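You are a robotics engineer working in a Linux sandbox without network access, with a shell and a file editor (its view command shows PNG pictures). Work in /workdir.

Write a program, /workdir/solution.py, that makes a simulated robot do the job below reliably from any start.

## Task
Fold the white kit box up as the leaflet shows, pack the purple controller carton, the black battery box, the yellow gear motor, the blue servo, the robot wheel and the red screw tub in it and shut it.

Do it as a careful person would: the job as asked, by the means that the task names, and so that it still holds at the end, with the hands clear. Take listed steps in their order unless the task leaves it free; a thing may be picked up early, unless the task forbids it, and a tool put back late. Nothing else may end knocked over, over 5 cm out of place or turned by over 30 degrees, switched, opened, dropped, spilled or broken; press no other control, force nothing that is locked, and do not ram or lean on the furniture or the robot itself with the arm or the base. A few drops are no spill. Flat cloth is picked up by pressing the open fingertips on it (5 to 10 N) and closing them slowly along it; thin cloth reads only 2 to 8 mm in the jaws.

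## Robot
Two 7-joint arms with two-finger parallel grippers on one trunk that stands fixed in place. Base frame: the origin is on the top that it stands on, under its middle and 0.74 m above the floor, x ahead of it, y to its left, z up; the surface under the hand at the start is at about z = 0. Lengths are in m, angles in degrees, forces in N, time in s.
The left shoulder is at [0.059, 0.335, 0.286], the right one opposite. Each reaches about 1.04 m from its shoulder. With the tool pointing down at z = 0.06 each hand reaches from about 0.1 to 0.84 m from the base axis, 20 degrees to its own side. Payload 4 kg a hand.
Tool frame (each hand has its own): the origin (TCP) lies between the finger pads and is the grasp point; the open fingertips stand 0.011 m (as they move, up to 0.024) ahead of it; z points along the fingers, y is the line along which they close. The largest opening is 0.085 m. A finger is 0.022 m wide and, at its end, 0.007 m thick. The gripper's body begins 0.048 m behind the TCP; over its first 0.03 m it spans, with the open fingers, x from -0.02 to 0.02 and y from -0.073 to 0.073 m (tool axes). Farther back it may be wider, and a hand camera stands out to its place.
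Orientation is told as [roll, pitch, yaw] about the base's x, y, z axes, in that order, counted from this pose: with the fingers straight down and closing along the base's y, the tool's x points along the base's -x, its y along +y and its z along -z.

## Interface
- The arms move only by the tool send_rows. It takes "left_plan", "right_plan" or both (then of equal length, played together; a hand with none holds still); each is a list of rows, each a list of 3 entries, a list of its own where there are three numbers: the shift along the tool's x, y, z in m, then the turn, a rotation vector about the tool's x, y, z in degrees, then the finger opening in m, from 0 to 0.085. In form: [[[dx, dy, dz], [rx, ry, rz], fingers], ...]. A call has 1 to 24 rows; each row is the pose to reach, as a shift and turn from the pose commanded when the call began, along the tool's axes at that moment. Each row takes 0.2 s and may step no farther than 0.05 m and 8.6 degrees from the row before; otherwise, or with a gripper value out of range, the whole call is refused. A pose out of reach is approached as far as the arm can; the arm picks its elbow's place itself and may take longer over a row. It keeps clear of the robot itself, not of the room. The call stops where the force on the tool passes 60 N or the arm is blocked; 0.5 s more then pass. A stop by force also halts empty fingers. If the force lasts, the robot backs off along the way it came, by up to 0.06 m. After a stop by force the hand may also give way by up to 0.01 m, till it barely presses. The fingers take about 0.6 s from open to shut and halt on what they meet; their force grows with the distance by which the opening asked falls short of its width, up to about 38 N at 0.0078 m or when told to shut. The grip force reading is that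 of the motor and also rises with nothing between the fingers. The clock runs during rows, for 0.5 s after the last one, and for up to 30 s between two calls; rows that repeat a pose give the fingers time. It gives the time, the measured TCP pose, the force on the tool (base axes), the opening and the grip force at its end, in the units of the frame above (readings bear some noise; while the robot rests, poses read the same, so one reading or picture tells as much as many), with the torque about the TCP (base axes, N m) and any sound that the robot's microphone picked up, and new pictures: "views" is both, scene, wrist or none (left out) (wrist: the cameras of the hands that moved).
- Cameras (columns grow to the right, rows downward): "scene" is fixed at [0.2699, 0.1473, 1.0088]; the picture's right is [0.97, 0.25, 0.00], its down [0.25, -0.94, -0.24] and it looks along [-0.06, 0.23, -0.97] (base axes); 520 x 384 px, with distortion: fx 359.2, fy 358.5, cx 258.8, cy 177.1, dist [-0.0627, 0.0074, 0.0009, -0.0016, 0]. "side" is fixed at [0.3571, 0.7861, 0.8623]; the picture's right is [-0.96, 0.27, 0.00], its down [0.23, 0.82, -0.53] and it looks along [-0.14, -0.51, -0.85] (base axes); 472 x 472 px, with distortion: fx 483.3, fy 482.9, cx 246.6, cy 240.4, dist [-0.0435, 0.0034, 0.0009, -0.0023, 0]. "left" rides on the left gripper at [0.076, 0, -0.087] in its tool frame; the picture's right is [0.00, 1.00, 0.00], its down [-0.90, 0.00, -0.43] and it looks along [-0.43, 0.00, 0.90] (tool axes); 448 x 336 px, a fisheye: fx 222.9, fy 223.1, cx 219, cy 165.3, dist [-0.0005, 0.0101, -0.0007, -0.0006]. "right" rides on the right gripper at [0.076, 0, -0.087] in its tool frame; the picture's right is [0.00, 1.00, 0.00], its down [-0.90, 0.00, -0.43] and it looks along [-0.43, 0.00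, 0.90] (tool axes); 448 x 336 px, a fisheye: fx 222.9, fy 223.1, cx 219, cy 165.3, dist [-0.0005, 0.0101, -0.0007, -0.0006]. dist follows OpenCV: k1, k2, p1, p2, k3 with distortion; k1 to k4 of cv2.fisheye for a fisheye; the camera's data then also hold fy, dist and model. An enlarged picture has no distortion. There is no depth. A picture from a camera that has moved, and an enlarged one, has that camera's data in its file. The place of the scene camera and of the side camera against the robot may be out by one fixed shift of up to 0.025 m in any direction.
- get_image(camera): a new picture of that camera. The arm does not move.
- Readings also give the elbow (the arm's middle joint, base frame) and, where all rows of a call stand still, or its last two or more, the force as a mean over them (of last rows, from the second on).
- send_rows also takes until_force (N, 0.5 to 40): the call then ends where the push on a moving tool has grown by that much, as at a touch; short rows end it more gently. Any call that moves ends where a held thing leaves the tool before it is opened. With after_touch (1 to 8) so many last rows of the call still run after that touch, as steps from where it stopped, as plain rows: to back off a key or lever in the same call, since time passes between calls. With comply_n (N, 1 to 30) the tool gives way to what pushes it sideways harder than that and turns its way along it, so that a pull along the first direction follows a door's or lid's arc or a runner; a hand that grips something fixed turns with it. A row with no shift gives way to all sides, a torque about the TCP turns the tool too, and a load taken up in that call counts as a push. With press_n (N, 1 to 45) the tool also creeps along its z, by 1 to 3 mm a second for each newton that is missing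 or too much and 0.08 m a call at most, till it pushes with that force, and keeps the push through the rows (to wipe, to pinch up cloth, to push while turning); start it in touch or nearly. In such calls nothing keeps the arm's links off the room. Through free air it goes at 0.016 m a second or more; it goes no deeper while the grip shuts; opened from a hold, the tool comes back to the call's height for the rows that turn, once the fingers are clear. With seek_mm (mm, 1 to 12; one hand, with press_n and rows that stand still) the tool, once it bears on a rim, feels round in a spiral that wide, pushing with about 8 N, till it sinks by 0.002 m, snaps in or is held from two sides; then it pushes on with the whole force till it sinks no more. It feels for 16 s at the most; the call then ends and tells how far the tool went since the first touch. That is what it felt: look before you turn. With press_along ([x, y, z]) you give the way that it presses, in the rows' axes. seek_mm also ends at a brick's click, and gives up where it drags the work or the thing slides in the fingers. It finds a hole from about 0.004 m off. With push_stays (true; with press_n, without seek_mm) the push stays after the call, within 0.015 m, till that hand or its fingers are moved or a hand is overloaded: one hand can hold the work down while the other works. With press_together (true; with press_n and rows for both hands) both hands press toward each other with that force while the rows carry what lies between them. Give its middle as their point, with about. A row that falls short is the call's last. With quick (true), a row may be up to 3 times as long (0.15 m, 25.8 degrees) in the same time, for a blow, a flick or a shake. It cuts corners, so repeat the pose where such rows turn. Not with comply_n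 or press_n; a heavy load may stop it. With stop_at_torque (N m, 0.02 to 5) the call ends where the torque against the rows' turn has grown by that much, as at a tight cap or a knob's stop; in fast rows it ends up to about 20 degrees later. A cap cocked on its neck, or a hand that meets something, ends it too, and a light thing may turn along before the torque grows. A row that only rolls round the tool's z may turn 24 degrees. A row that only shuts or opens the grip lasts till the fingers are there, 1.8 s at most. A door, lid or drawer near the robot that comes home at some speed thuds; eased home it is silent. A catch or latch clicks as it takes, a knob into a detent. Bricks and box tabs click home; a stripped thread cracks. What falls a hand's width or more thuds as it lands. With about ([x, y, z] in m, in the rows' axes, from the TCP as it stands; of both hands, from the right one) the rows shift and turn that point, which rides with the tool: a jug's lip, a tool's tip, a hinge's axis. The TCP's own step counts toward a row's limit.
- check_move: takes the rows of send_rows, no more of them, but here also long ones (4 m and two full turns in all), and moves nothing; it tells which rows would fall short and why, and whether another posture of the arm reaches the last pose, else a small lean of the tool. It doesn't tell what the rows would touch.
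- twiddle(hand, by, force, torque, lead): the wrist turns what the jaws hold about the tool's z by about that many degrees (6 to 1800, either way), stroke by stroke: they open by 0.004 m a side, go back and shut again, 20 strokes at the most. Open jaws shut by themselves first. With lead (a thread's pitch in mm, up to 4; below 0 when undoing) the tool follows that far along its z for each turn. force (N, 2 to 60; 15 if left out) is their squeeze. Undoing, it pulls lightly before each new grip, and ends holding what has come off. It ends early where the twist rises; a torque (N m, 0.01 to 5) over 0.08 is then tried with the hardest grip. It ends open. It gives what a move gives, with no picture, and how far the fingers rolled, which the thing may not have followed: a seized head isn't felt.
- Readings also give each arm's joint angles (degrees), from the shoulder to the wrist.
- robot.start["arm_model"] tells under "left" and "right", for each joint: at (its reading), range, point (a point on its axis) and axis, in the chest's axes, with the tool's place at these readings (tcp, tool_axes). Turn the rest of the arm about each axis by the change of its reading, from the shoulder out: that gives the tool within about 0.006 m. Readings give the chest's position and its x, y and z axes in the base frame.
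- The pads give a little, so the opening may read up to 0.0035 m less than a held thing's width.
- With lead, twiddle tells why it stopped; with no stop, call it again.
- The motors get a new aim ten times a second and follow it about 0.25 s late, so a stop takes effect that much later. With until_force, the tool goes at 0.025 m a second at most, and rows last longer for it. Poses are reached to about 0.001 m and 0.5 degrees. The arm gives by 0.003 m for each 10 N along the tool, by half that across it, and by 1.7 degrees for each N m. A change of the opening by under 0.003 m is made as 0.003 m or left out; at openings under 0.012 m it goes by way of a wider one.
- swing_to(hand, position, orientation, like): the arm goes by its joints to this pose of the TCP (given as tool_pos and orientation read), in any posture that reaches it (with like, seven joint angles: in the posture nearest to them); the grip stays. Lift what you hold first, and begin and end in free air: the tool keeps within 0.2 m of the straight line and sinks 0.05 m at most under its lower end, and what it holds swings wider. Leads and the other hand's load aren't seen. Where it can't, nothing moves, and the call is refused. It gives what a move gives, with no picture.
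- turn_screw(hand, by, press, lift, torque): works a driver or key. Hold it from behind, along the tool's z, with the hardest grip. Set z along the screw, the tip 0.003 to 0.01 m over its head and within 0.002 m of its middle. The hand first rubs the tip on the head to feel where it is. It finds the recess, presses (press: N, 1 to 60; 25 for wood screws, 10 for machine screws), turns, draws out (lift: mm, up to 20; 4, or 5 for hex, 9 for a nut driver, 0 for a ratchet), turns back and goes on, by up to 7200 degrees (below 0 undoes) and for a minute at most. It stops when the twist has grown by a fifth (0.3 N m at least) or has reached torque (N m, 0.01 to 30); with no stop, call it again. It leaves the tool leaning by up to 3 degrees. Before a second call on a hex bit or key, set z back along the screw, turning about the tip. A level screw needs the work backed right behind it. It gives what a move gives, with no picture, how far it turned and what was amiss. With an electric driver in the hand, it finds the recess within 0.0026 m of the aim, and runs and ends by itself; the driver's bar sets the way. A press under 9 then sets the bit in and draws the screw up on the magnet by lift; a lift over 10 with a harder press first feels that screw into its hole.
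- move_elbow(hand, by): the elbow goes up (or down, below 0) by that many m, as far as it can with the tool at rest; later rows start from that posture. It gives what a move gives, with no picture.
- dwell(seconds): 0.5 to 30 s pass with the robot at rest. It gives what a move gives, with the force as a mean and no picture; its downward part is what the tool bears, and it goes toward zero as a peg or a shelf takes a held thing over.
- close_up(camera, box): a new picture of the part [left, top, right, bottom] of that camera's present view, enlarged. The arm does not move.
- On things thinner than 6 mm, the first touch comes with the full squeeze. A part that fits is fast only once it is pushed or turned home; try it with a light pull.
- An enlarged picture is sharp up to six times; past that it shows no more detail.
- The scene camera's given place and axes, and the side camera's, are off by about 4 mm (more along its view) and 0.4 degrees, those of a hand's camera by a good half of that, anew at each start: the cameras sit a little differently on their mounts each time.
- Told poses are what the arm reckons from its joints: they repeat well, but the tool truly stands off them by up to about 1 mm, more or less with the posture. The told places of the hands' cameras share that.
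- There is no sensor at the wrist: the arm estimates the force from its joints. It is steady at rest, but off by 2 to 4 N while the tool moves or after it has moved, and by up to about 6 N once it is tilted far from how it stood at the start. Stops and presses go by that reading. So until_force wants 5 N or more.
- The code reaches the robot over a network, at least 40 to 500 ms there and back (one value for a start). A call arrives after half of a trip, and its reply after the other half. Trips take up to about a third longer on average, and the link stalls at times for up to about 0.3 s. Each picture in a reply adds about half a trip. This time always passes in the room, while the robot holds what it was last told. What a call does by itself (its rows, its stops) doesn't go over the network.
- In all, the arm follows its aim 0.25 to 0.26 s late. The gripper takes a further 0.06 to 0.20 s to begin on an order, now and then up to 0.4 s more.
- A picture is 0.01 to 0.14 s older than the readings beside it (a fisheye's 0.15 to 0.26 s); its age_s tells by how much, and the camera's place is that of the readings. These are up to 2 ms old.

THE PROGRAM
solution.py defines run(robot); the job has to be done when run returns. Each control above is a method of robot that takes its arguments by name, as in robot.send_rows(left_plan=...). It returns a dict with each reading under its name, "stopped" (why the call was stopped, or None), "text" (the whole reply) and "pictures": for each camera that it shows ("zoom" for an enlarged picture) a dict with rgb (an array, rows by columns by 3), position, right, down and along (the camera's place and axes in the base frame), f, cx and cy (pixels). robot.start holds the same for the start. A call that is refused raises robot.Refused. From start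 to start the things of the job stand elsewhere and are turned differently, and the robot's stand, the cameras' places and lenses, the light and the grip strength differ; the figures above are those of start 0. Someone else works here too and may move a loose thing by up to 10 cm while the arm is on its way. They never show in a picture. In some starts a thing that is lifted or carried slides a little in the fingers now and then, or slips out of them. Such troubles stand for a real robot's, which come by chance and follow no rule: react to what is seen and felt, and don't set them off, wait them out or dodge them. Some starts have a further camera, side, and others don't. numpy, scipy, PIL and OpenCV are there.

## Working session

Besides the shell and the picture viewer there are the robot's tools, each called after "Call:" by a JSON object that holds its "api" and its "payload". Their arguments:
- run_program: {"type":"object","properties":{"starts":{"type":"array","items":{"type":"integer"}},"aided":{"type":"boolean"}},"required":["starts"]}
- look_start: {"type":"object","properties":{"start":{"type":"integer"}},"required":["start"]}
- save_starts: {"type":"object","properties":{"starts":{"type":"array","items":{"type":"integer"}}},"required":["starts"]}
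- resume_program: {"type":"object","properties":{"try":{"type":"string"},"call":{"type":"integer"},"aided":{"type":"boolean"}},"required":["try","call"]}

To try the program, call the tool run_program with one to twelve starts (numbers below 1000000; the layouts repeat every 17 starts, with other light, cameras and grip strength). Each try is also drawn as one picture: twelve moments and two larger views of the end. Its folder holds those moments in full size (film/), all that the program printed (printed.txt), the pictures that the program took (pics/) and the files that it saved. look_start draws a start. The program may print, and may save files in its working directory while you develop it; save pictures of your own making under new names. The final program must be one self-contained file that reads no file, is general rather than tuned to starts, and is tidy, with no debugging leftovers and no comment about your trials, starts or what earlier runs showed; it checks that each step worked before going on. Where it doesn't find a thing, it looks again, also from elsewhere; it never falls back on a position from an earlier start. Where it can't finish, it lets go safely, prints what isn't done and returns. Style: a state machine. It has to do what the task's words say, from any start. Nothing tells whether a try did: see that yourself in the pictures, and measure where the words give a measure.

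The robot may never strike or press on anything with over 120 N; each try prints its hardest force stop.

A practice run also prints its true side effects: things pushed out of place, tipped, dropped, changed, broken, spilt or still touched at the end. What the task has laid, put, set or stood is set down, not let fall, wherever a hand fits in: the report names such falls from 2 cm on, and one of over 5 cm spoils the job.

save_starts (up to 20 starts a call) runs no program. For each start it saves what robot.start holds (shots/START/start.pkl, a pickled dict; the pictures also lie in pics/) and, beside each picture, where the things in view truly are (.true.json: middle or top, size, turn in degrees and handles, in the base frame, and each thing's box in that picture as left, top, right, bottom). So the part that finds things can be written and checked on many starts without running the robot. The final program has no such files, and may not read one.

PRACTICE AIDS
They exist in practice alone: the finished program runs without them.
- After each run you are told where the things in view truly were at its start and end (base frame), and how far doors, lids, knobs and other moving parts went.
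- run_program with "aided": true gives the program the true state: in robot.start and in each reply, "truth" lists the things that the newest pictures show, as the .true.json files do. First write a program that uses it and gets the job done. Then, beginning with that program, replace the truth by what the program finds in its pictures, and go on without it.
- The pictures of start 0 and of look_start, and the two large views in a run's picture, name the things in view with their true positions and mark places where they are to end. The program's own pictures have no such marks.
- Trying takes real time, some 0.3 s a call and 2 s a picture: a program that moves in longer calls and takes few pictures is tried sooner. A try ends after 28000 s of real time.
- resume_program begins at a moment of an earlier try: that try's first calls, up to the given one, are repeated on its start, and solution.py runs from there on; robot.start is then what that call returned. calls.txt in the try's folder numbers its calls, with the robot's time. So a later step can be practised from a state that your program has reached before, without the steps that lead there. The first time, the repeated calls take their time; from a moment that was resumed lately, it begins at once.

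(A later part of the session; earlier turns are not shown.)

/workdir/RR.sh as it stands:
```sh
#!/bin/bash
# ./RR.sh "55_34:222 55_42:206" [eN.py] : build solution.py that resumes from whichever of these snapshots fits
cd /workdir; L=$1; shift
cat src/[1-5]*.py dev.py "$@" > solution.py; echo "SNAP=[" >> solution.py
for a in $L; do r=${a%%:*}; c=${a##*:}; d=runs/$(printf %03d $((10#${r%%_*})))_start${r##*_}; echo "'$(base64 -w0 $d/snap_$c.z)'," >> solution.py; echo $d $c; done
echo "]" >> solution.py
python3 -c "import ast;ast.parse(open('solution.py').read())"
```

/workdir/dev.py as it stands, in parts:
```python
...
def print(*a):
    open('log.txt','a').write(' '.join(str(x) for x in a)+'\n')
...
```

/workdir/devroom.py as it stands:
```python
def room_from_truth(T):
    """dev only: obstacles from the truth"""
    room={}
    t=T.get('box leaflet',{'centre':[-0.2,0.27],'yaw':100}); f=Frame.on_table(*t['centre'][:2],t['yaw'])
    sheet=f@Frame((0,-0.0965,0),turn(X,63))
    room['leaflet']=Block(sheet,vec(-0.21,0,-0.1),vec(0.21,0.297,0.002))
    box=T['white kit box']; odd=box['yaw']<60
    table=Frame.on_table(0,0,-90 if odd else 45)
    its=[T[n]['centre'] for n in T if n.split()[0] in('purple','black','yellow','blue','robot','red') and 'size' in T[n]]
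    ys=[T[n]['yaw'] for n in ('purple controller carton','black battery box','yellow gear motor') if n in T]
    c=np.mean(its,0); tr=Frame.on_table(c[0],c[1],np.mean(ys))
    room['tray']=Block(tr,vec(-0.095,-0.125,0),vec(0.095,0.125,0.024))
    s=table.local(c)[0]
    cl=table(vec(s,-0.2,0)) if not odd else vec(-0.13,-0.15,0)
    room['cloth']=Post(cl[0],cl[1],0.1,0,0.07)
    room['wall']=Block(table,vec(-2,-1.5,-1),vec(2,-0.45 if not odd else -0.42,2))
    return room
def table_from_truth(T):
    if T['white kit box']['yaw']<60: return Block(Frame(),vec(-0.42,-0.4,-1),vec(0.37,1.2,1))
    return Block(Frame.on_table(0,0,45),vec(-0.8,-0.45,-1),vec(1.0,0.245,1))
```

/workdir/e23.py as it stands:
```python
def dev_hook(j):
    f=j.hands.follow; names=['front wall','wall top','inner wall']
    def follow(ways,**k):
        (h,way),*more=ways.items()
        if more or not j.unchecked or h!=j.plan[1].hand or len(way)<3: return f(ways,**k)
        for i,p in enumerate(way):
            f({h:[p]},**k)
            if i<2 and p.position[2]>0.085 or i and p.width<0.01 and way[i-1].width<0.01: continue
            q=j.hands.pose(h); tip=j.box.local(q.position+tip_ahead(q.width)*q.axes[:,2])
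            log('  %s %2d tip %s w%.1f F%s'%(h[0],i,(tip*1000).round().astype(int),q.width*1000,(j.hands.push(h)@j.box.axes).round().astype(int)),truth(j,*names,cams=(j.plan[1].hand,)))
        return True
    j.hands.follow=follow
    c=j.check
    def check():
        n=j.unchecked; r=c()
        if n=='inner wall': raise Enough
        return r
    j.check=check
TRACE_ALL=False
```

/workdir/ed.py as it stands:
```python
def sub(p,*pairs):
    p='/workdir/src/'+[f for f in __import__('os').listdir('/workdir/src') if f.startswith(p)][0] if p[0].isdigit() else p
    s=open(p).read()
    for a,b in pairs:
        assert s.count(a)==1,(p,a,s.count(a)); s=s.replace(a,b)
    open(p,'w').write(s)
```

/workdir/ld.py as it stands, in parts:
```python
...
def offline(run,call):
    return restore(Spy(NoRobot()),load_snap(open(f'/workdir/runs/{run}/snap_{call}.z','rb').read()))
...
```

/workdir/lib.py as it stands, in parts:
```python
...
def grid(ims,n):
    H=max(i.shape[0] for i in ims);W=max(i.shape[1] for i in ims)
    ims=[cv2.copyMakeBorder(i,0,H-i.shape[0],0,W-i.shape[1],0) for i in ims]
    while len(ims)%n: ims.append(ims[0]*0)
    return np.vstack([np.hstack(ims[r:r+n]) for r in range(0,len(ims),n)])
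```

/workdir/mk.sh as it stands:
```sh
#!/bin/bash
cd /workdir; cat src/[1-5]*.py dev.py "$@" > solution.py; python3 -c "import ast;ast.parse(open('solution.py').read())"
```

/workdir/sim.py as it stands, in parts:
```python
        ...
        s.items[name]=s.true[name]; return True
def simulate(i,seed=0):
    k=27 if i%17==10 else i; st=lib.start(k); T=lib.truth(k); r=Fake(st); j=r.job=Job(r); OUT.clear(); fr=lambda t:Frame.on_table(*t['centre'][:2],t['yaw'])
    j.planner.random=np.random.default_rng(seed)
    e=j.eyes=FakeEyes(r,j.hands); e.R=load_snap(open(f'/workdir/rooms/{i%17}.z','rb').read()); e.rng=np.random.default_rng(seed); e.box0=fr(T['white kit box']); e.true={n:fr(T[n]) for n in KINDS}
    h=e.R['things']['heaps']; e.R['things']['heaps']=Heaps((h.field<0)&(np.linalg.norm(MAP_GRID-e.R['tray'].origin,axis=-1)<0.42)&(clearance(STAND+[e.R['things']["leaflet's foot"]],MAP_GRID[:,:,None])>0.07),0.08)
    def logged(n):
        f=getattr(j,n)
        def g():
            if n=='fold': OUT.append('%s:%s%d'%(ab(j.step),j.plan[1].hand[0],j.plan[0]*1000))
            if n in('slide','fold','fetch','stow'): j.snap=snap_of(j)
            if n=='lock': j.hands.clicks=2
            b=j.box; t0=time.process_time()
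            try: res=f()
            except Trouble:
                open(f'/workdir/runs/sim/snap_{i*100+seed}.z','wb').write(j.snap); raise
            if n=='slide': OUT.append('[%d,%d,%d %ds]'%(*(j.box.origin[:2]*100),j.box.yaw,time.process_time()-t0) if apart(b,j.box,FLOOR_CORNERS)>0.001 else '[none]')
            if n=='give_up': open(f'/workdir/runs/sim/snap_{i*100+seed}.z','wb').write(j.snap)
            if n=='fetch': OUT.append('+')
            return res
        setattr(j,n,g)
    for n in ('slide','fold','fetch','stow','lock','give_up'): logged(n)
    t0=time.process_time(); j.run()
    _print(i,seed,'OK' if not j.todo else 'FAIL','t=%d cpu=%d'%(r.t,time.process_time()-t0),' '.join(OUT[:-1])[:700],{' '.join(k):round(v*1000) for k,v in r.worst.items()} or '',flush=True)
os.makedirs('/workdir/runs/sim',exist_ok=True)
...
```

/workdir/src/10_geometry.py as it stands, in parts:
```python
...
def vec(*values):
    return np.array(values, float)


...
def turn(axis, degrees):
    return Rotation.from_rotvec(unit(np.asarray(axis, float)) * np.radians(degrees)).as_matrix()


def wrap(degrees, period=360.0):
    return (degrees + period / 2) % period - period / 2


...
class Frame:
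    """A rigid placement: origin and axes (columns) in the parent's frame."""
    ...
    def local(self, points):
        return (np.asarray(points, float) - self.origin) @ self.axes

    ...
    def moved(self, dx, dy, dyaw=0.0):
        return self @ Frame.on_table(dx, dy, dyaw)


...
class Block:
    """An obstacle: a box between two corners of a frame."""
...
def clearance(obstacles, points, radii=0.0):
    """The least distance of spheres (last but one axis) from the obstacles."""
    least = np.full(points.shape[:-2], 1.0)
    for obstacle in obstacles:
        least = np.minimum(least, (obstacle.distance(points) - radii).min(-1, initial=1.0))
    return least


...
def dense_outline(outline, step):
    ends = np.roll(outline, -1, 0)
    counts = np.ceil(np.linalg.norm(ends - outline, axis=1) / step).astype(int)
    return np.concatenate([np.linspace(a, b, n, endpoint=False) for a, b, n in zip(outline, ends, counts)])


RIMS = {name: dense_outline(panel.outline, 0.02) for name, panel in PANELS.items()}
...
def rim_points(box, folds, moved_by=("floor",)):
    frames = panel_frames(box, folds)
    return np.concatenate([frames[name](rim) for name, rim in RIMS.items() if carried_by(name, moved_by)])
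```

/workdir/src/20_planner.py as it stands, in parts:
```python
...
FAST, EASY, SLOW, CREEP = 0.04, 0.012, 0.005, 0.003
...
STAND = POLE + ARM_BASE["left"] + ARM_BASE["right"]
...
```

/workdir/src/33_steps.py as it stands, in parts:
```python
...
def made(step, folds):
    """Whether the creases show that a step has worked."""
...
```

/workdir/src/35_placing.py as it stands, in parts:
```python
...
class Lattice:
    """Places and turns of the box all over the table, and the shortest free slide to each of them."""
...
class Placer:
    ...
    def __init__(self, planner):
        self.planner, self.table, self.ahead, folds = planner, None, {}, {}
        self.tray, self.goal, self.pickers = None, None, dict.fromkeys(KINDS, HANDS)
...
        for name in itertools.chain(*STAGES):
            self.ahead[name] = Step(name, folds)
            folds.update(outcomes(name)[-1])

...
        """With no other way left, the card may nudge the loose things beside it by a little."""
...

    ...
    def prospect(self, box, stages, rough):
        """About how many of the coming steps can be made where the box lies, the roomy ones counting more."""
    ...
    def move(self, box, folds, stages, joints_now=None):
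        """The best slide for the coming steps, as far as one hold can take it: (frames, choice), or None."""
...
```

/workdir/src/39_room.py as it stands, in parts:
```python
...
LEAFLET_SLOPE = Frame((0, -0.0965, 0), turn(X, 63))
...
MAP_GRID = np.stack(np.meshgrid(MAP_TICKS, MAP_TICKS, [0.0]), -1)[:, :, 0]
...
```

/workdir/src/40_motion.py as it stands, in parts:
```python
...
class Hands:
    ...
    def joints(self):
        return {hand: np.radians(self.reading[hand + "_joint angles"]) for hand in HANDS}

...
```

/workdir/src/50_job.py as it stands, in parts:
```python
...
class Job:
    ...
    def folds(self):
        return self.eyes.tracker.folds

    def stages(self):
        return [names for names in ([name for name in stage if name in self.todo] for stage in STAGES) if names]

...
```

```bash
cd /workdir && python3 - <<'E'
from ed import sub
sub('35',
("""    def __init__(self, box, room, table, rim, may_turn):""","""    def __init__(self, box, room, table, rim, may_turn, nudge):"""),
("""        self.low, self.footing = clearance(room, ground), -table""","""        self.low, self.footing = clearance(room, ground) + nudge, -table"""),
("""        self.failures = collections.defaultdict(list)
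""","""        self.failures, self.nudge = collections.defaultdict(list), 0.0
"""),
("room = min(clearance(self.planner.room, sweep), clearance","room = min(clearance(self.planner.room, sweep) + self.nudge, clearance"),
("""        lattice = Lattice(box, self.planner.room, self.table, rim_points(Frame(), folds), grips is not None)
""","""        rim = rim_points(Frame(), {name: angle for name, angle in folds.items() if abs(angle) > 8})
        lattice = Lattice(box, self.planner.room, self.table, rim, grips is not None, self.nudge)
"""),
("""    def plan(self, step, box, joints_now=None, rough=False):""","""    def ease(self):
        \"\"\"With no other way left, the card may nudge the loose things beside it by a little.\"\"\"
        self.nudge = min(self.nudge + 0.007, MOST_NUDGE)

    def plan(self, step, box, joints_now=None, rough=False):"""),
("GOOD_MERIT, CARD_MARGIN = 0.008, 0.007","GOOD_MERIT, CARD_MARGIN, MOST_NUDGE = 0.008, 0.007, 0.028"))
sub('50',("""        if not move:
            return self.choose
""","""        if not move:
            self.placer.ease()
            return self.choose
"""),
("""        if made(name, self.folds) and (name != "inner wall" or clicked or self.tries[name] >= 3):
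""","""        worked = good[eyes.votes.argmax()] if name == "lid" else made(name, self.folds)
        if worked and (name != "inner wall" or clicked or self.tries[name] >= 3):
"""))
E
cat > q11.py <<'E'
from ld import *
for run,call in (('060_start60',25),('060_start51',472)):
  j=offline(run,call)
  for k in range(5):
    t=time.time(); m=j.placer.move(j.box,j.folds,j.stages(),j.hands.joints())
    print(run,j.placer.nudge,m and (m[1].hand,m[0][-1].origin,m[0][-1].yaw,j.placer.goal.origin,j.placer.goal.yaw,j.placer.prospect(j.placer.goal,j.stages(),False)),round(time.time()-t))
    if m and k>1: break
    j.placer.ease()
E
python3 q11.py
```

```text
060_start60 0.0 ('right', array([0.1776, 0.2171, 0.    ]), np.float64(143.67472953990674), array([0.1776, 0.2171, 0.    ]), np.float64(143.67472953990674), np.float64(0.6490793689197489)) 2
060_start60 0.007 ('right', array([0.1598, 0.1996, 0.    ]), np.float64(143.67472953990674), array([0.1598, 0.1996, 0.    ]), np.float64(143.67472953990674), np.float64(0.8746751220057214)) 2
060_start60 0.014 ('right', array([0.1598, 0.1996, 0.    ]), np.float64(143.67472953990674), array([0.1598, 0.1996, 0.    ]), np.float64(143.67472953990674), np.float64(0.8746751220057214)) 2
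060_start51 0.0 None 5
060_start51 0.007 ('left', array([0.3493, 0.267 , 0.    ]), np.float64(119.55050685699823), array([0.3493, 0.267 , 0.    ]), np.float64(119.55050685699823), np.float64(0.3940038141376405)) 28
060_start51 0.014 ('right', array([0.3935, 0.2936, 0.    ]), np.float64(129.55050685699823), array([0.3935, 0.2936, 0.    ]), np.float64(129.55050685699823), np.float64(0.8026345278992342)) 3
```

```bash
cd /workdir && python3 - <<'E'
from ed import sub
sub('sim.py',("""    def logged(n):
""","""    if seed>=10: shuffle(e,np.random.default_rng(seed*17+i))
    def logged(n):
"""),("def simulate(i,seed=0):","""def shuffle(e,rng):
    R=e.R; tb=R['table'].frame; lf=R['things']["leaflet's foot"].frame; old=R['tray']; cells=MAP_GRID[R['things']['heaps'].field<0]
    if tb.local(lf.origin)[1]>0: tb=Frame(tb.origin,tb.axes@turn(Z,180))
    U=rng.uniform
    while True:
        box=tb.moved(U(0.08,0.19),U(0.055,0.135),U(64,102)); leaf=tb.moved(U(0.04,0.17),U(-0.235,-0.15),U(168,194)); tray=tb.moved(U(0.455,0.505),U(0.13,0.178),U(164,198))
        th={**R['things'],"leaflet": Block(leaf @ LEAFLET_SLOPE, vec(-0.21, 0, -0.1), vec(0.21, 0.297, 0.002)),"leaflet's foot": Block(leaf, vec(-0.21, -0.0965, 0), vec(0.21, 0.0965, 0.004)),"tray": Block(tray, vec(-0.095, -0.125, 0), vec(0.095, 0.125, 0.024))}
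        rim=box(rim_points(Frame(),{})); outl=lambda f,a,b:f(dense_outline(np.array([(-a,-b,0.01),(a,-b,0.01),(a,b,0.01),(-a,b,0.01)]),0.01))
        if clearance(list(th.values()),rim)>0.002 and clearance(STAND,box(RIMS['floor']+0.01*Z))>0.025 and clearance(STAND+[th['heaps'],th['back of the room']],outl(leaf,.21,.0965))>0.005 and clearance(STAND+[th['heaps'],th["leaflet's foot"]],outl(tray,.095,.125))>0.005: break
    if abs(wrap(old.yaw-tray.yaw))>90: tray=tray.moved(0,0,180)
    e.true={n:tray@Frame(old.local(f.origin),old.axes.T@f.axes) for n,f in e.true.items()}; R['things'],R['tray'],e.box0=th,tray,box
def simulate(i,seed=0):"""),
("'t=%d cpu=%d'%(r.t,time.process_time()-t0)","'t=%d cpu=%d n%d'%(r.t,time.process_time()-t0,j.placer.nudge*1000)"))
E
(for s in 10 11; do for i in 0 12 5 8 13 9 11 16 6 3; do timeout 1200 python3 sim.py $i:$s 2>&1 | tail -4; done; done > o2.txt &) ; ./RR.sh "60_62:200" e23.py
```

```text
runs/060_start62 200
```

Call:
{"api": "resume_program", "payload": {"try": "060_start62", "call": 200, "aided": true}}

```text
start 62: the program ran to its end; ended at 463 s after 32 calls; force stops 0; side effects: none; picture: runs/061_start62/film.png
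truly, at the start (base frame, m): white kit box middle [0.219, 0.214, 0.001], turned 124.0 degrees; purple controller carton middle [0.482, 0.481, 0.013], turned -143.0 degrees; white kit box inside top [0.218, 0.213, 0.002], turned 124.0 degrees; black battery box middle [0.411, 0.43, 0.013], turned -146.0 degrees; yellow gear motor middle [0.438, 0.543, 0.014], turned -142.0 degrees; blue servo middle [0.367, 0.49, 0.012], turned -145.0 degrees; robot wheel middle [0.393, 0.605, 0.013], turned -141.0 degrees; red screw tub middle [0.322, 0.553, 0.014], turned -144.0 degrees; box leaflet middle [0.381, -0.032, 0.133], turned -130.0 degrees; white kit box left side middle [0.291, 0.108, 0.001], turned to 0.0 degrees (shut 90.0, open 0.0); white kit box left front ear middle [0.374, 0.166, 0.001], turned to -0.0 degrees (shut 90.0, open 0.0); goods tray middle [0.402, 0.517, 0.005], turned -144.0 degrees; white kit box left back ear middle [0.208, 0.052, 0.001], turned to 0.0 degrees (shut 90.0, open 0.0); white kit box front wall middle [0.302, 0.271, 0.001], turned to -0.0 degrees (shut 90.0, open 0.0); white kit box left lid wing middle [0.119, 0.002, 0.001], turned to 0.0 degrees (shut 90.0, open 0.0); white kit box wall top middle [0.326, 0.287, 0.001], turned to -0.0 degrees (shut 90.0, open 0.0)
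truly, at the end (base frame, m): white kit box middle [0.173, 0.167, 0.001], turned -5.0 degrees; purple controller carton middle [0.482, 0.481, 0.013], turned -143.0 degrees; white kit box inside top [0.173, 0.169, 0.002], turned -5.0 degrees; black battery box middle [0.411, 0.43, 0.013], turned -146.0 degrees; yellow gear motor middle [0.438, 0.543, 0.014], turned -142.0 degrees; blue servo middle [0.367, 0.49, 0.012], turned -145.0 degrees; robot wheel middle [0.393, 0.605, 0.013], turned -141.0 degrees; red screw tub middle [0.322, 0.553, 0.014], turned -144.0 degrees; white kit box inner wall middle [0.164, 0.055, 0.071], turned to 22.3 degrees (shut 90.0, open 0.0); white kit box right front ear middle [0.24, 0.094, 0.028], turned to 97.5 degrees (shut 90.0, open 0.0); white kit box left back ear middle [0.104, 0.244, 0.029], turned to 92.3 degrees (shut 90.0, open 0.0); white kit box wall top middle [0.164, 0.056, 0.042], turned to 18.2 degrees (shut 90.0, open 0.0); white kit box right side middle [0.274, 0.159, 0.028], turned to 87.9 degrees (shut 90.0, open 0.0); white kit box left side middle [0.071, 0.176, 0.028], turned to 86.7 degrees (shut 90.0, open 0.0); white kit box front wall middle [0.165, 0.075, 0.021], turned to 47.5 degrees (shut 90.0, open 0.0); white kit box left front ear middle [0.094, 0.106, 0.029], turned to 98.2 degrees (shut 90.0, open 0.0)
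truly, parts that move: white kit box left side turns from 90 (shut) to 0 (open) degrees: 0 at the start, 0 to 164.4 on the way, 86.7 at the end; white kit box left front ear turns from 90 (shut) to 0 (open) degrees: -0 at the start, -74.1 to 172 on the way, 98.2 at the end; white kit box left back ear turns from 90 (shut) to 0 (open) degrees: 0 at the start, -80.2 to 172 on the way, 92.3 at the end; white kit box front wall turns from 90 (shut) to 0 (open) degrees: -0 at the start, -0.2 to 90.7 on the way, 47.5 at the end; white kit box left lid wing turns from 90 (shut) to 0 (open) degrees: 0 at the start, 0 to 0.3 on the way, 0.3 at the end; white kit box wall top turns from 90 (shut) to 0 (open) degrees: -0 at the start, -0.1 to 37.9 on the way, 18.2 at the end; white kit box right front ear turns from 90 (shut) to 0 (open) degrees: -0 at the start, -76.4 to 172 on the way, 97.5 at the end; white kit box inner wall turns from 90 (shut) to 0 (open) degrees: -0 at the start, -0 to 46.1 on the way, 22.3 at the end
```

```bash
cd /workdir && cut -c1-200 runs/061_start62/log.txt; cat o2.txt | cut -c1-600
```

```text
FOLD inner wall t=418 call=200 m12 l z[-0.2  0. ] x[1. 0.] @[  60 -120] | r z[0.3 0.2] x[-1.  0.] @[-15  45]
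     lerisc seen box 173,171,-5 d0.6 err 0.6,-1.8,-0.4 wt=28/18 iw=11/22 rbe=88/94
     le seen box 173,171,-5 d1.1 err 0.4,-1.9,-0.4 iw=11/22 rbe=88/94
LOCK inner wall t=438 call=210 
  l  2 tip [  60 -119   75] w28.8 F[ 0 -1 -1] fw=60 wt=21 iw=25 box -0.4,1.9,0.4 t0
  l  3 tip [ 60 -99  75] w50.0 F[ 0 -1  1] fw=79 wt=25 iw=29 box -0.4,1.9,0.4 t0
  l  4 tip [ 60 -86  71] w64.8 F[ 1 -1 -4] fw=91 wt=27 iw=29 box -0.4,1.9,0.4 t0
  l  5 tip [ 60 -76  60] w67.2 F[ 0 -3 -5] fw=89 wt=28 iw=30 box -0.4,1.9,0.4 t0
  l  6 tip [ 60 -73  50] w66.4 F[ 0 -1 -6] fw=88 wt=28 iw=31 box -0.4,1.9,0.4 t0
  l  7 tip [ 61 -67  50] w51.7 F[ 0  2 -5] fw=86 wt=30 iw=33 box -0.4,1.9,0.4 t0
inner wall: the inner wall has not gone down between the jaws
RECOVER inner wall t=452 call=224 
CHECK inner wall t=461 call=228 
     lerisc seen box 172,166,-4 d0.7 err -0.3,-1.0,0.3 wt=28/18 iw=11/22
   -> FAILED fw=48/? wt=28/? iw=11/? pinch None moved 5,0  votes [     0  -8048 -11051 -15685]
ENOUGH
0 10 OK t=867 cpu=124 n0 [18,19,141 3s] ls:r3 [3,17,175 3s] rs:r11 [16,17,125 9s] lbe:r14 [13,17,114 11s] rfe:l8 [10,17,113 14s] lfe:l20 rbe:l15 fw:l10 [29,24,109 10s] iw:l3 tf:r19 lw:r8 [28,27,143 5s] rw:r20 [27,25,143 4s] [28,26,143 4s] bw:l2 + + + + + + [5,16,93 4s] ld:l4 
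12 10 OK t=808 cpu=114 n14 [none] [none] [14,16,110 4s] ls:r11 [10,9,125 2s] rs:r3 [13,18,126 11s] lfe:l21 rbe:r8 [15,19,125 6s] lbe:r9 [13,11,109 7s] rfe:l11 fw:l11 [11,13,65 7s] iw:r8 lw:l14 [16,12,80 2s] rw:l6 [19,14,85 7s] tf:l10 [25,17,89 5s] bw:r5 + + + + + + [29,18,93 2s] [30,18,93 2s] ld:r3 
5 10 OK t=910 cpu=133 n0 [15,11,136 4s] [13,11,136 5s] ls:r10 [19,18,47 7s] rs:l10 rfe:r17 lfe:r12 lbe:r10 [14,16,1 3s] rbe:r9 [12,13,66 22s] fw:r11 [13,12,66 10s] iw:r8 lw:l15 [25,26,145 10s] rw:r18 [28,22,106 8s] tf:r11 bw:r8 + + + + + + [4,15,84 3s] ld:l8 
```

```bash
cd /workdir && ls runs/061_start62/pics | grep png | tr '\n' ' '; cat pic.py; tail -34 runs/061_start62/calls.txt | cut -c1-80
```

```text
236_scene.png 242_left.png 243_right.png 244_scene.png 246_left.png 250_left.png 252_left.png 254_left.png 256_left.png 258_left.png 260_left.png 266_left.png 267_right.png 268_scene.png # pic.py out-cols run:call[:cam] ... : picture taken at a get_image call (or the next one after it)
import sys,glob,re,cv2,lib,os
def pics_of(run):
    calls=[l.split() for l in open(f'runs/{run}/calls.txt')]; ids=[int(c[0]) for c in calls if c[3]=='get_image']
    fs=sorted(f for f in glob.glob(f'runs/{run}/pics/*.png') if not os.path.basename(f).startswith('000'))
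    return list(zip(ids,fs))
if __name__=='__main__':
    ims=[]
    for a in sys.argv[2:]:
        run,call,*cam=a.split(':'); run=os.path.basename(glob.glob(f'runs/{int(run.split("_")[0]):03d}_start{run.split("_")[1]}')[0])
        c,f=[(c,f) for c,f in pics_of(run) if c>=int(call) and (cam[0] in f if cam else 'left' in f or 'right' in f)][0]
        im=cv2.imread(f); sc=float(os.environ.get('SC',1)); im=cv2.resize(im,None,fx=sc,fy=sc,interpolation=cv2.INTER_AREA)
        ims.append(cv2.putText(im,'%s:%d'%(run[9:],c),(4,16),0,0.55,(0,255,255),1))
    cv2.imwrite('v/a.png',lib.grid(ims,int(sys.argv[1])))
199 418.5 s get_image
200 418.7 s get_image
201 425.7 s swing_to
202 428.6 s swing_to
203 431.4 s swing_to
204 434.3 s swing_to
205 435.6 s send_rows
206 435.7 s get_image
207 435.8 s get_image
208 435.9 s get_image
209 438.5 s send_rows
210 438.6 s get_image
211 439.5 s send_rows
212 440.4 s send_rows
213 443.0 s send_rows
214 443.1 s get_image
215 445.1 s send_rows
216 445.2 s get_image
217 446.8 s send_rows
218 446.9 s get_image
219 448.3 s send_rows
220 448.4 s get_image
221 449.6 s send_rows
222 449.7 s get_image
223 452.1 s send_rows
224 452.2 s get_image
225 454.1 s send_rows
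226 456.1 s send_rows
227 458.3 s send_rows
228 461.2 s send_rows
229 461.3 s get_image
230 461.4 s get_image
231 461.6 s get_image
232 462.8 s send_rows
```

```bash
cd /workdir && python3 - <<'E'
import cv2,lib
ims=[cv2.resize(cv2.imread(f'runs/061_start62/pics/{n}_left.png')[60:300,80:380],None,fx=1.6,fy=1.6) for n in (252,254,256,260)]
cv2.imwrite('v/a.png',lib.grid(ims,2))
E
```

```text
(no output)
```

View /workdir/v/a.png

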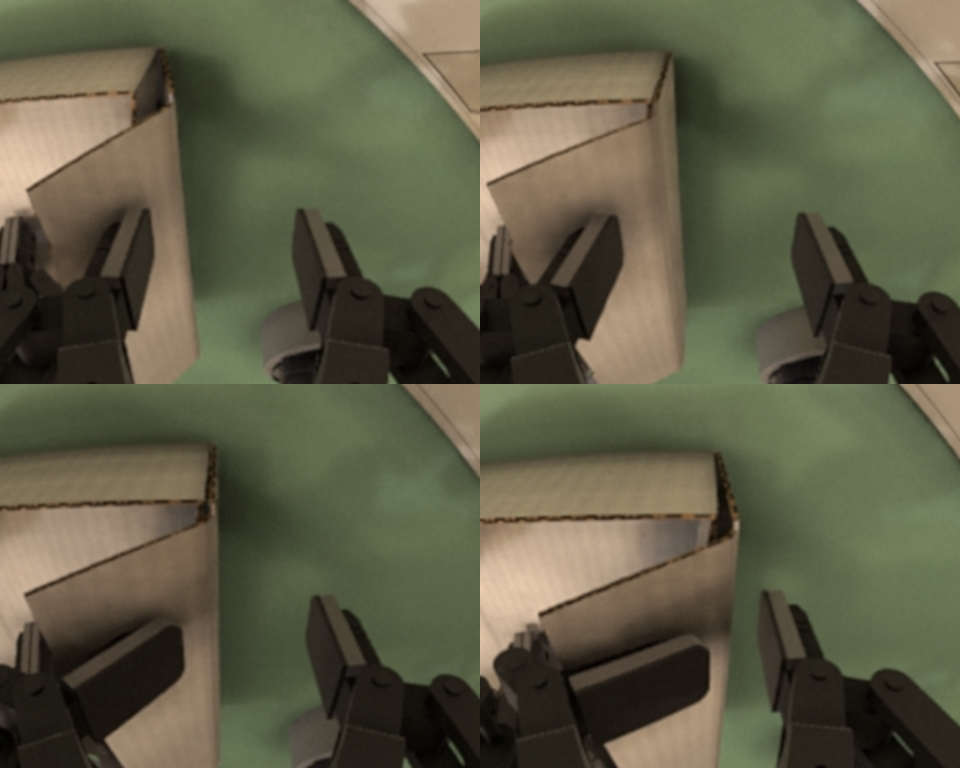

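```bash
cd /workdir && python3 - <<'E'
from ed import sub
sub('30',("""        way = [(0.075, 0.13, 0.014, 0, FAST), (0.075, 0.07, 0.014, 0, FAST), (0.03, 0.073, 0.03, 0, SLOW),
               (0.0, 0.073, 0.05, 0, SLOW), (-0.02, 0.067, 0.064, 0, SLOW), (-0.03, 0.055, 0.064, 0, SLOW),
               (-0.033, 0.045, 0.062, 0, SLOW), (-0.033, 0.045, 0.047, 0, CREEP)]
""","""        way = [(0.075, 0.13, 0, 0, FAST), (0.075, 0.068, 0, 0, FAST), (0.03, 0.076, 0, 0, SLOW), (0.003, 0.083, 0, 0, SLOW),
               (-0.018, 0.076, 0, 0, SLOW), (-0.028, 0.064, 0, 0, SLOW), (-0.028, 0.063, 0.062, 0, SLOW),
               (-0.032, 0.045, 0.062, 0, SLOW), (-0.032, 0.045, 0.047, 0, CREEP)]
"""),
("""    The way is that of the inner finger's pad: outward, up, the opening, the tool's slant and the pace.""",
"""    An open finger curls up when its back is pushed, so the jaws stay shut till the inner wall is nearly level.
    The way is that of the inner finger's pad: outward, up, the opening, the tool's slant and the pace."""))
E
./RR.sh "60_62:200" e23.py
```

```text
runs/060_start62 200
```

Call:
{"api": "resume_program", "payload": {"try": "060_start62", "call": 200, "aided": true}}

```text
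start 62: the program ran to its end; ended at 474 s after 43 calls; force stops 0; side effects: none; picture: runs/062_start62/film.png
truly, at the start (base frame, m): white kit box middle [0.219, 0.214, 0.001], turned 124.0 degrees; purple controller carton middle [0.482, 0.481, 0.013], turned -143.0 degrees; white kit box inside top [0.218, 0.213, 0.002], turned 124.0 degrees; black battery box middle [0.411, 0.43, 0.013], turned -146.0 degrees; yellow gear motor middle [0.438, 0.543, 0.014], turned -142.0 degrees; blue servo middle [0.367, 0.49, 0.012], turned -145.0 degrees; robot wheel middle [0.393, 0.605, 0.013], turned -141.0 degrees; red screw tub middle [0.322, 0.553, 0.014], turned -144.0 degrees; box leaflet middle [0.381, -0.032, 0.133], turned -130.0 degrees; white kit box left side middle [0.291, 0.108, 0.001], turned to 0.0 degrees (shut 90.0, open 0.0); white kit box left front ear middle [0.374, 0.166, 0.001], turned to -0.0 degrees (shut 90.0, open 0.0); goods tray middle [0.402, 0.517, 0.005], turned -144.0 degrees; white kit box left back ear middle [0.208, 0.052, 0.001], turned to 0.0 degrees (shut 90.0, open 0.0); white kit box front wall middle [0.302, 0.271, 0.001], turned to -0.0 degrees (shut 90.0, open 0.0); white kit box left lid wing middle [0.119, 0.002, 0.001], turned to 0.0 degrees (shut 90.0, open 0.0); white kit box wall top middle [0.326, 0.287, 0.001], turned to -0.0 degrees (shut 90.0, open 0.0)
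truly, at the end (base frame, m): white kit box middle [0.173, 0.171, 0.001], turned -5.0 degrees; purple controller carton middle [0.482, 0.481, 0.013], turned -143.0 degrees; white kit box inside top [0.173, 0.172, 0.002], turned -5.0 degrees; black battery box middle [0.411, 0.43, 0.013], turned -146.0 degrees; yellow gear motor middle [0.438, 0.543, 0.014], turned -142.0 degrees; blue servo middle [0.367, 0.49, 0.012], turned -145.0 degrees; robot wheel middle [0.393, 0.605, 0.013], turned -141.0 degrees; red screw tub middle [0.322, 0.553, 0.014], turned -144.0 degrees; white kit box wall top middle [0.166, 0.099, 0.054], turned to 92.9 degrees (shut 90.0, open 0.0); white kit box left front ear middle [0.095, 0.106, 0.028], turned to 89.6 degrees (shut 90.0, open 0.0); white kit box inner wall middle [0.167, 0.102, 0.028], turned to 86.3 degrees (shut 90.0, open 0.0); white kit box front wall middle [0.166, 0.097, 0.028], turned to 89.5 degrees (shut 90.0, open 0.0); white kit box right side middle [0.274, 0.161, 0.028], turned to 89.6 degrees (shut 90.0, open 0.0); white kit box left side middle [0.073, 0.181, 0.028], turned to 89.5 degrees (shut 90.0, open 0.0); white kit box right back ear middle [0.253, 0.234, 0.028], turned to 94.0 degrees (shut 90.0, open 0.0); white kit box left back ear middle [0.107, 0.249, 0.028], turned to 92.3 degrees (shut 90.0, open 0.0)
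truly, parts that move: white kit box left side turns from 90 (shut) to 0 (open) degrees: 0 at the start, 0 to 91.5 on the way, 89.5 at the end; white kit box left front ear turns from 90 (shut) to 0 (open) degrees: -0 at the start, -0 to 98.3 on the way, 89.6 at the end; white kit box left back ear turns from 90 (shut) to 0 (open) degrees: 0 at the start, 0 to 92.3 on the way, 92.3 at the end; white kit box front wall turns from 90 (shut) to 0 (open) degrees: -0 at the start, -0 to 90.5 on the way, 89.5 at the end; white kit box left lid wing turns from 90 (shut) to 0 (open) degrees: 0 at the start, 0 to 0 on the way, 0 at the end; white kit box wall top turns from 90 (shut) to 0 (open) degrees: -0 at the start, -0 to 95.2 on the way, 92.9 at the end; white kit box inner wall turns from 90 (shut) to 0 (open) degrees: 22.2 at the start, 22.2 to 106.1 on the way, 86.3 at the end; white kit box right back ear turns from 90 (shut) to 0 (open) degrees: 94.1 at the start, 94 to 94.1 on the way, 94 at the end
```

```bash
cd /workdir && cut -c1-200 runs/062_start62/log.txt; cat o2.txt | cut -c1-600 | tail -n +4
```

```text
FOLD inner wall t=418 call=200 m12 l z[-0.2  0. ] x[1. 0.] @[  60 -105] | r z[0.3 0.2] x[-1.  0.] @[-15  45]
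     lerisc seen box 173,171,-5 d0.6 err 0.6,-1.4,-0.4 wt=33/18 iw=5/22 rbe=88/94
     le seen box 173,171,-5 d1.0 err 0.5,-1.3,-0.4 iw=3/22 rbe=88/94
LOCK inner wall t=437 call=210 
  l  6 tip [ 61 -77  67] w64.0 F[-1 -1 -2] fw=78 wt=37 iw=42 box -0.5,1.3,0.4 t0
  l  7 tip [ 61 -73  49] w64.0 F[ 0 -2 -4] fw=79 wt=58 iw=52 box -0.5,1.3,0.4 t0
  l  8 tip [ 60 -66  48] w48.4 F[ 0  0 -1] fw=80 wt=62 iw=52 box -0.5,1.3,0.4 t0
  l  0 tip [ 60 -59  47] w38.8 F[ 0 -1 -2] fw=90 wt=61 iw=52 box -0.5,1.3,0.4 t0
  l  1 tip [ 60 -61  25] w35.6 F[ 1 -1  0] fw=88 wt=89 iw=52 box -0.5,1.3,0.4 t0
  l  2 tip [ 60 -65  19] w26.0 F[ 0 -1 -2] fw=89 wt=95 iw=62 box -0.5,1.3,0.4 t0
  l  3 tip [ 60 -66  17] w16.4 F[ 0 -5 -1] fw=89 wt=94 iw=71 box -0.5,1.3,0.4 t0
  l  4 tip [ 59 -71  18] w6.4 F[ 1 -2 -4] fw=90 wt=74 iw=106 box -0.5,1.3,-0.6 t0
   sound click, click
CHECK inner wall t=473 call=240 
     lerisc seen box 173,168,-5 d0.7 err 0.6,-2.9,-0.5 wt=85/93 iw=95/86 lfe=99/90 rfe=99/90
   -> OK fw=92/90 wt=90/93 iw=90/86 pinch None moved 1,1 lfe:98>89 votes [-16343  -9691  -6308      0]
ENOUGH
8 10 OK t=866 cpu=107 n0 ls:r14 [5,18,176 3s] rs:r10 [2,18,140 6s] lfe:r14 rbe:l15 [21,19,119 7s] rfe:l19 lbe:r19 fw:l15 [15,11,63 10s] iw:r5 lw:l12 [29,25,140 7s] rw:r17 tf:r9 [30,25,139 5s] bw:l9 + + + + + + [4,15,88 9s] ld:l9 
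13 10 OK t=886 cpu=106 n0 [12,16,126 2s] ls:r17 [9,9,126 2s] rs:r7 lfe:l12 [12,12,105 7s] rfe:r13 [12,16,134 7s] rbe:r4 [13,15,134 3s] lbe:r4 fw:l12 [15,13,69 10s] iw:r3 lw:l9 [18,18,98 3s] rw:l10 [24,15,84 5s] tf:r14 [21,16,88 5s] bw:r7 + + + + + + [5,16,87 3s] ld:l4 {'back of the room bw rows': -9}
```

```bash
cd /workdir && pkill -f "for s in" ; pkill -f sim.py; sleep 1; ps aux | grep -c "sim.py"; cat o2.txt | cut -c1-30; cat e26.py; ./mk.sh e26.py
```

```text
3
0 10 OK t=867 cpu=124 n0 [18,1
12 10 OK t=808 cpu=114 n14 [no
5 10 OK t=910 cpu=133 n0 [15,1
8 10 OK t=866 cpu=107 n0 ls:r1
13 10 OK t=886 cpu=106 n0 [12,
def dev_hook(j):
    if int(abs(j.hands.reading['left_tool_pos'][0])*1e4)%2: j.eyes.fixed=['scene']; log('NO SIDE')
```

```bash
cd /workdir && ps -eo pid,ppid,pgid,cmd | grep -v grep | grep "sim.py\|bash" | cut -c1-150
```

```text
  447   446   447 bash /dev/fd/3
12839     1 12835 bash /dev/fd/3
13220 12839 13220 timeout 1200 python3 sim.py 11:10
13243   447   447 bash /dev/fd/3
13244 13243 13244 bash /dev/fd/3
```

```bash
kill 12839; kill 13220; sleep 1; ps -eo pid,cmd | grep -v grep | grep -c "sim.py"
```

```text
0
```

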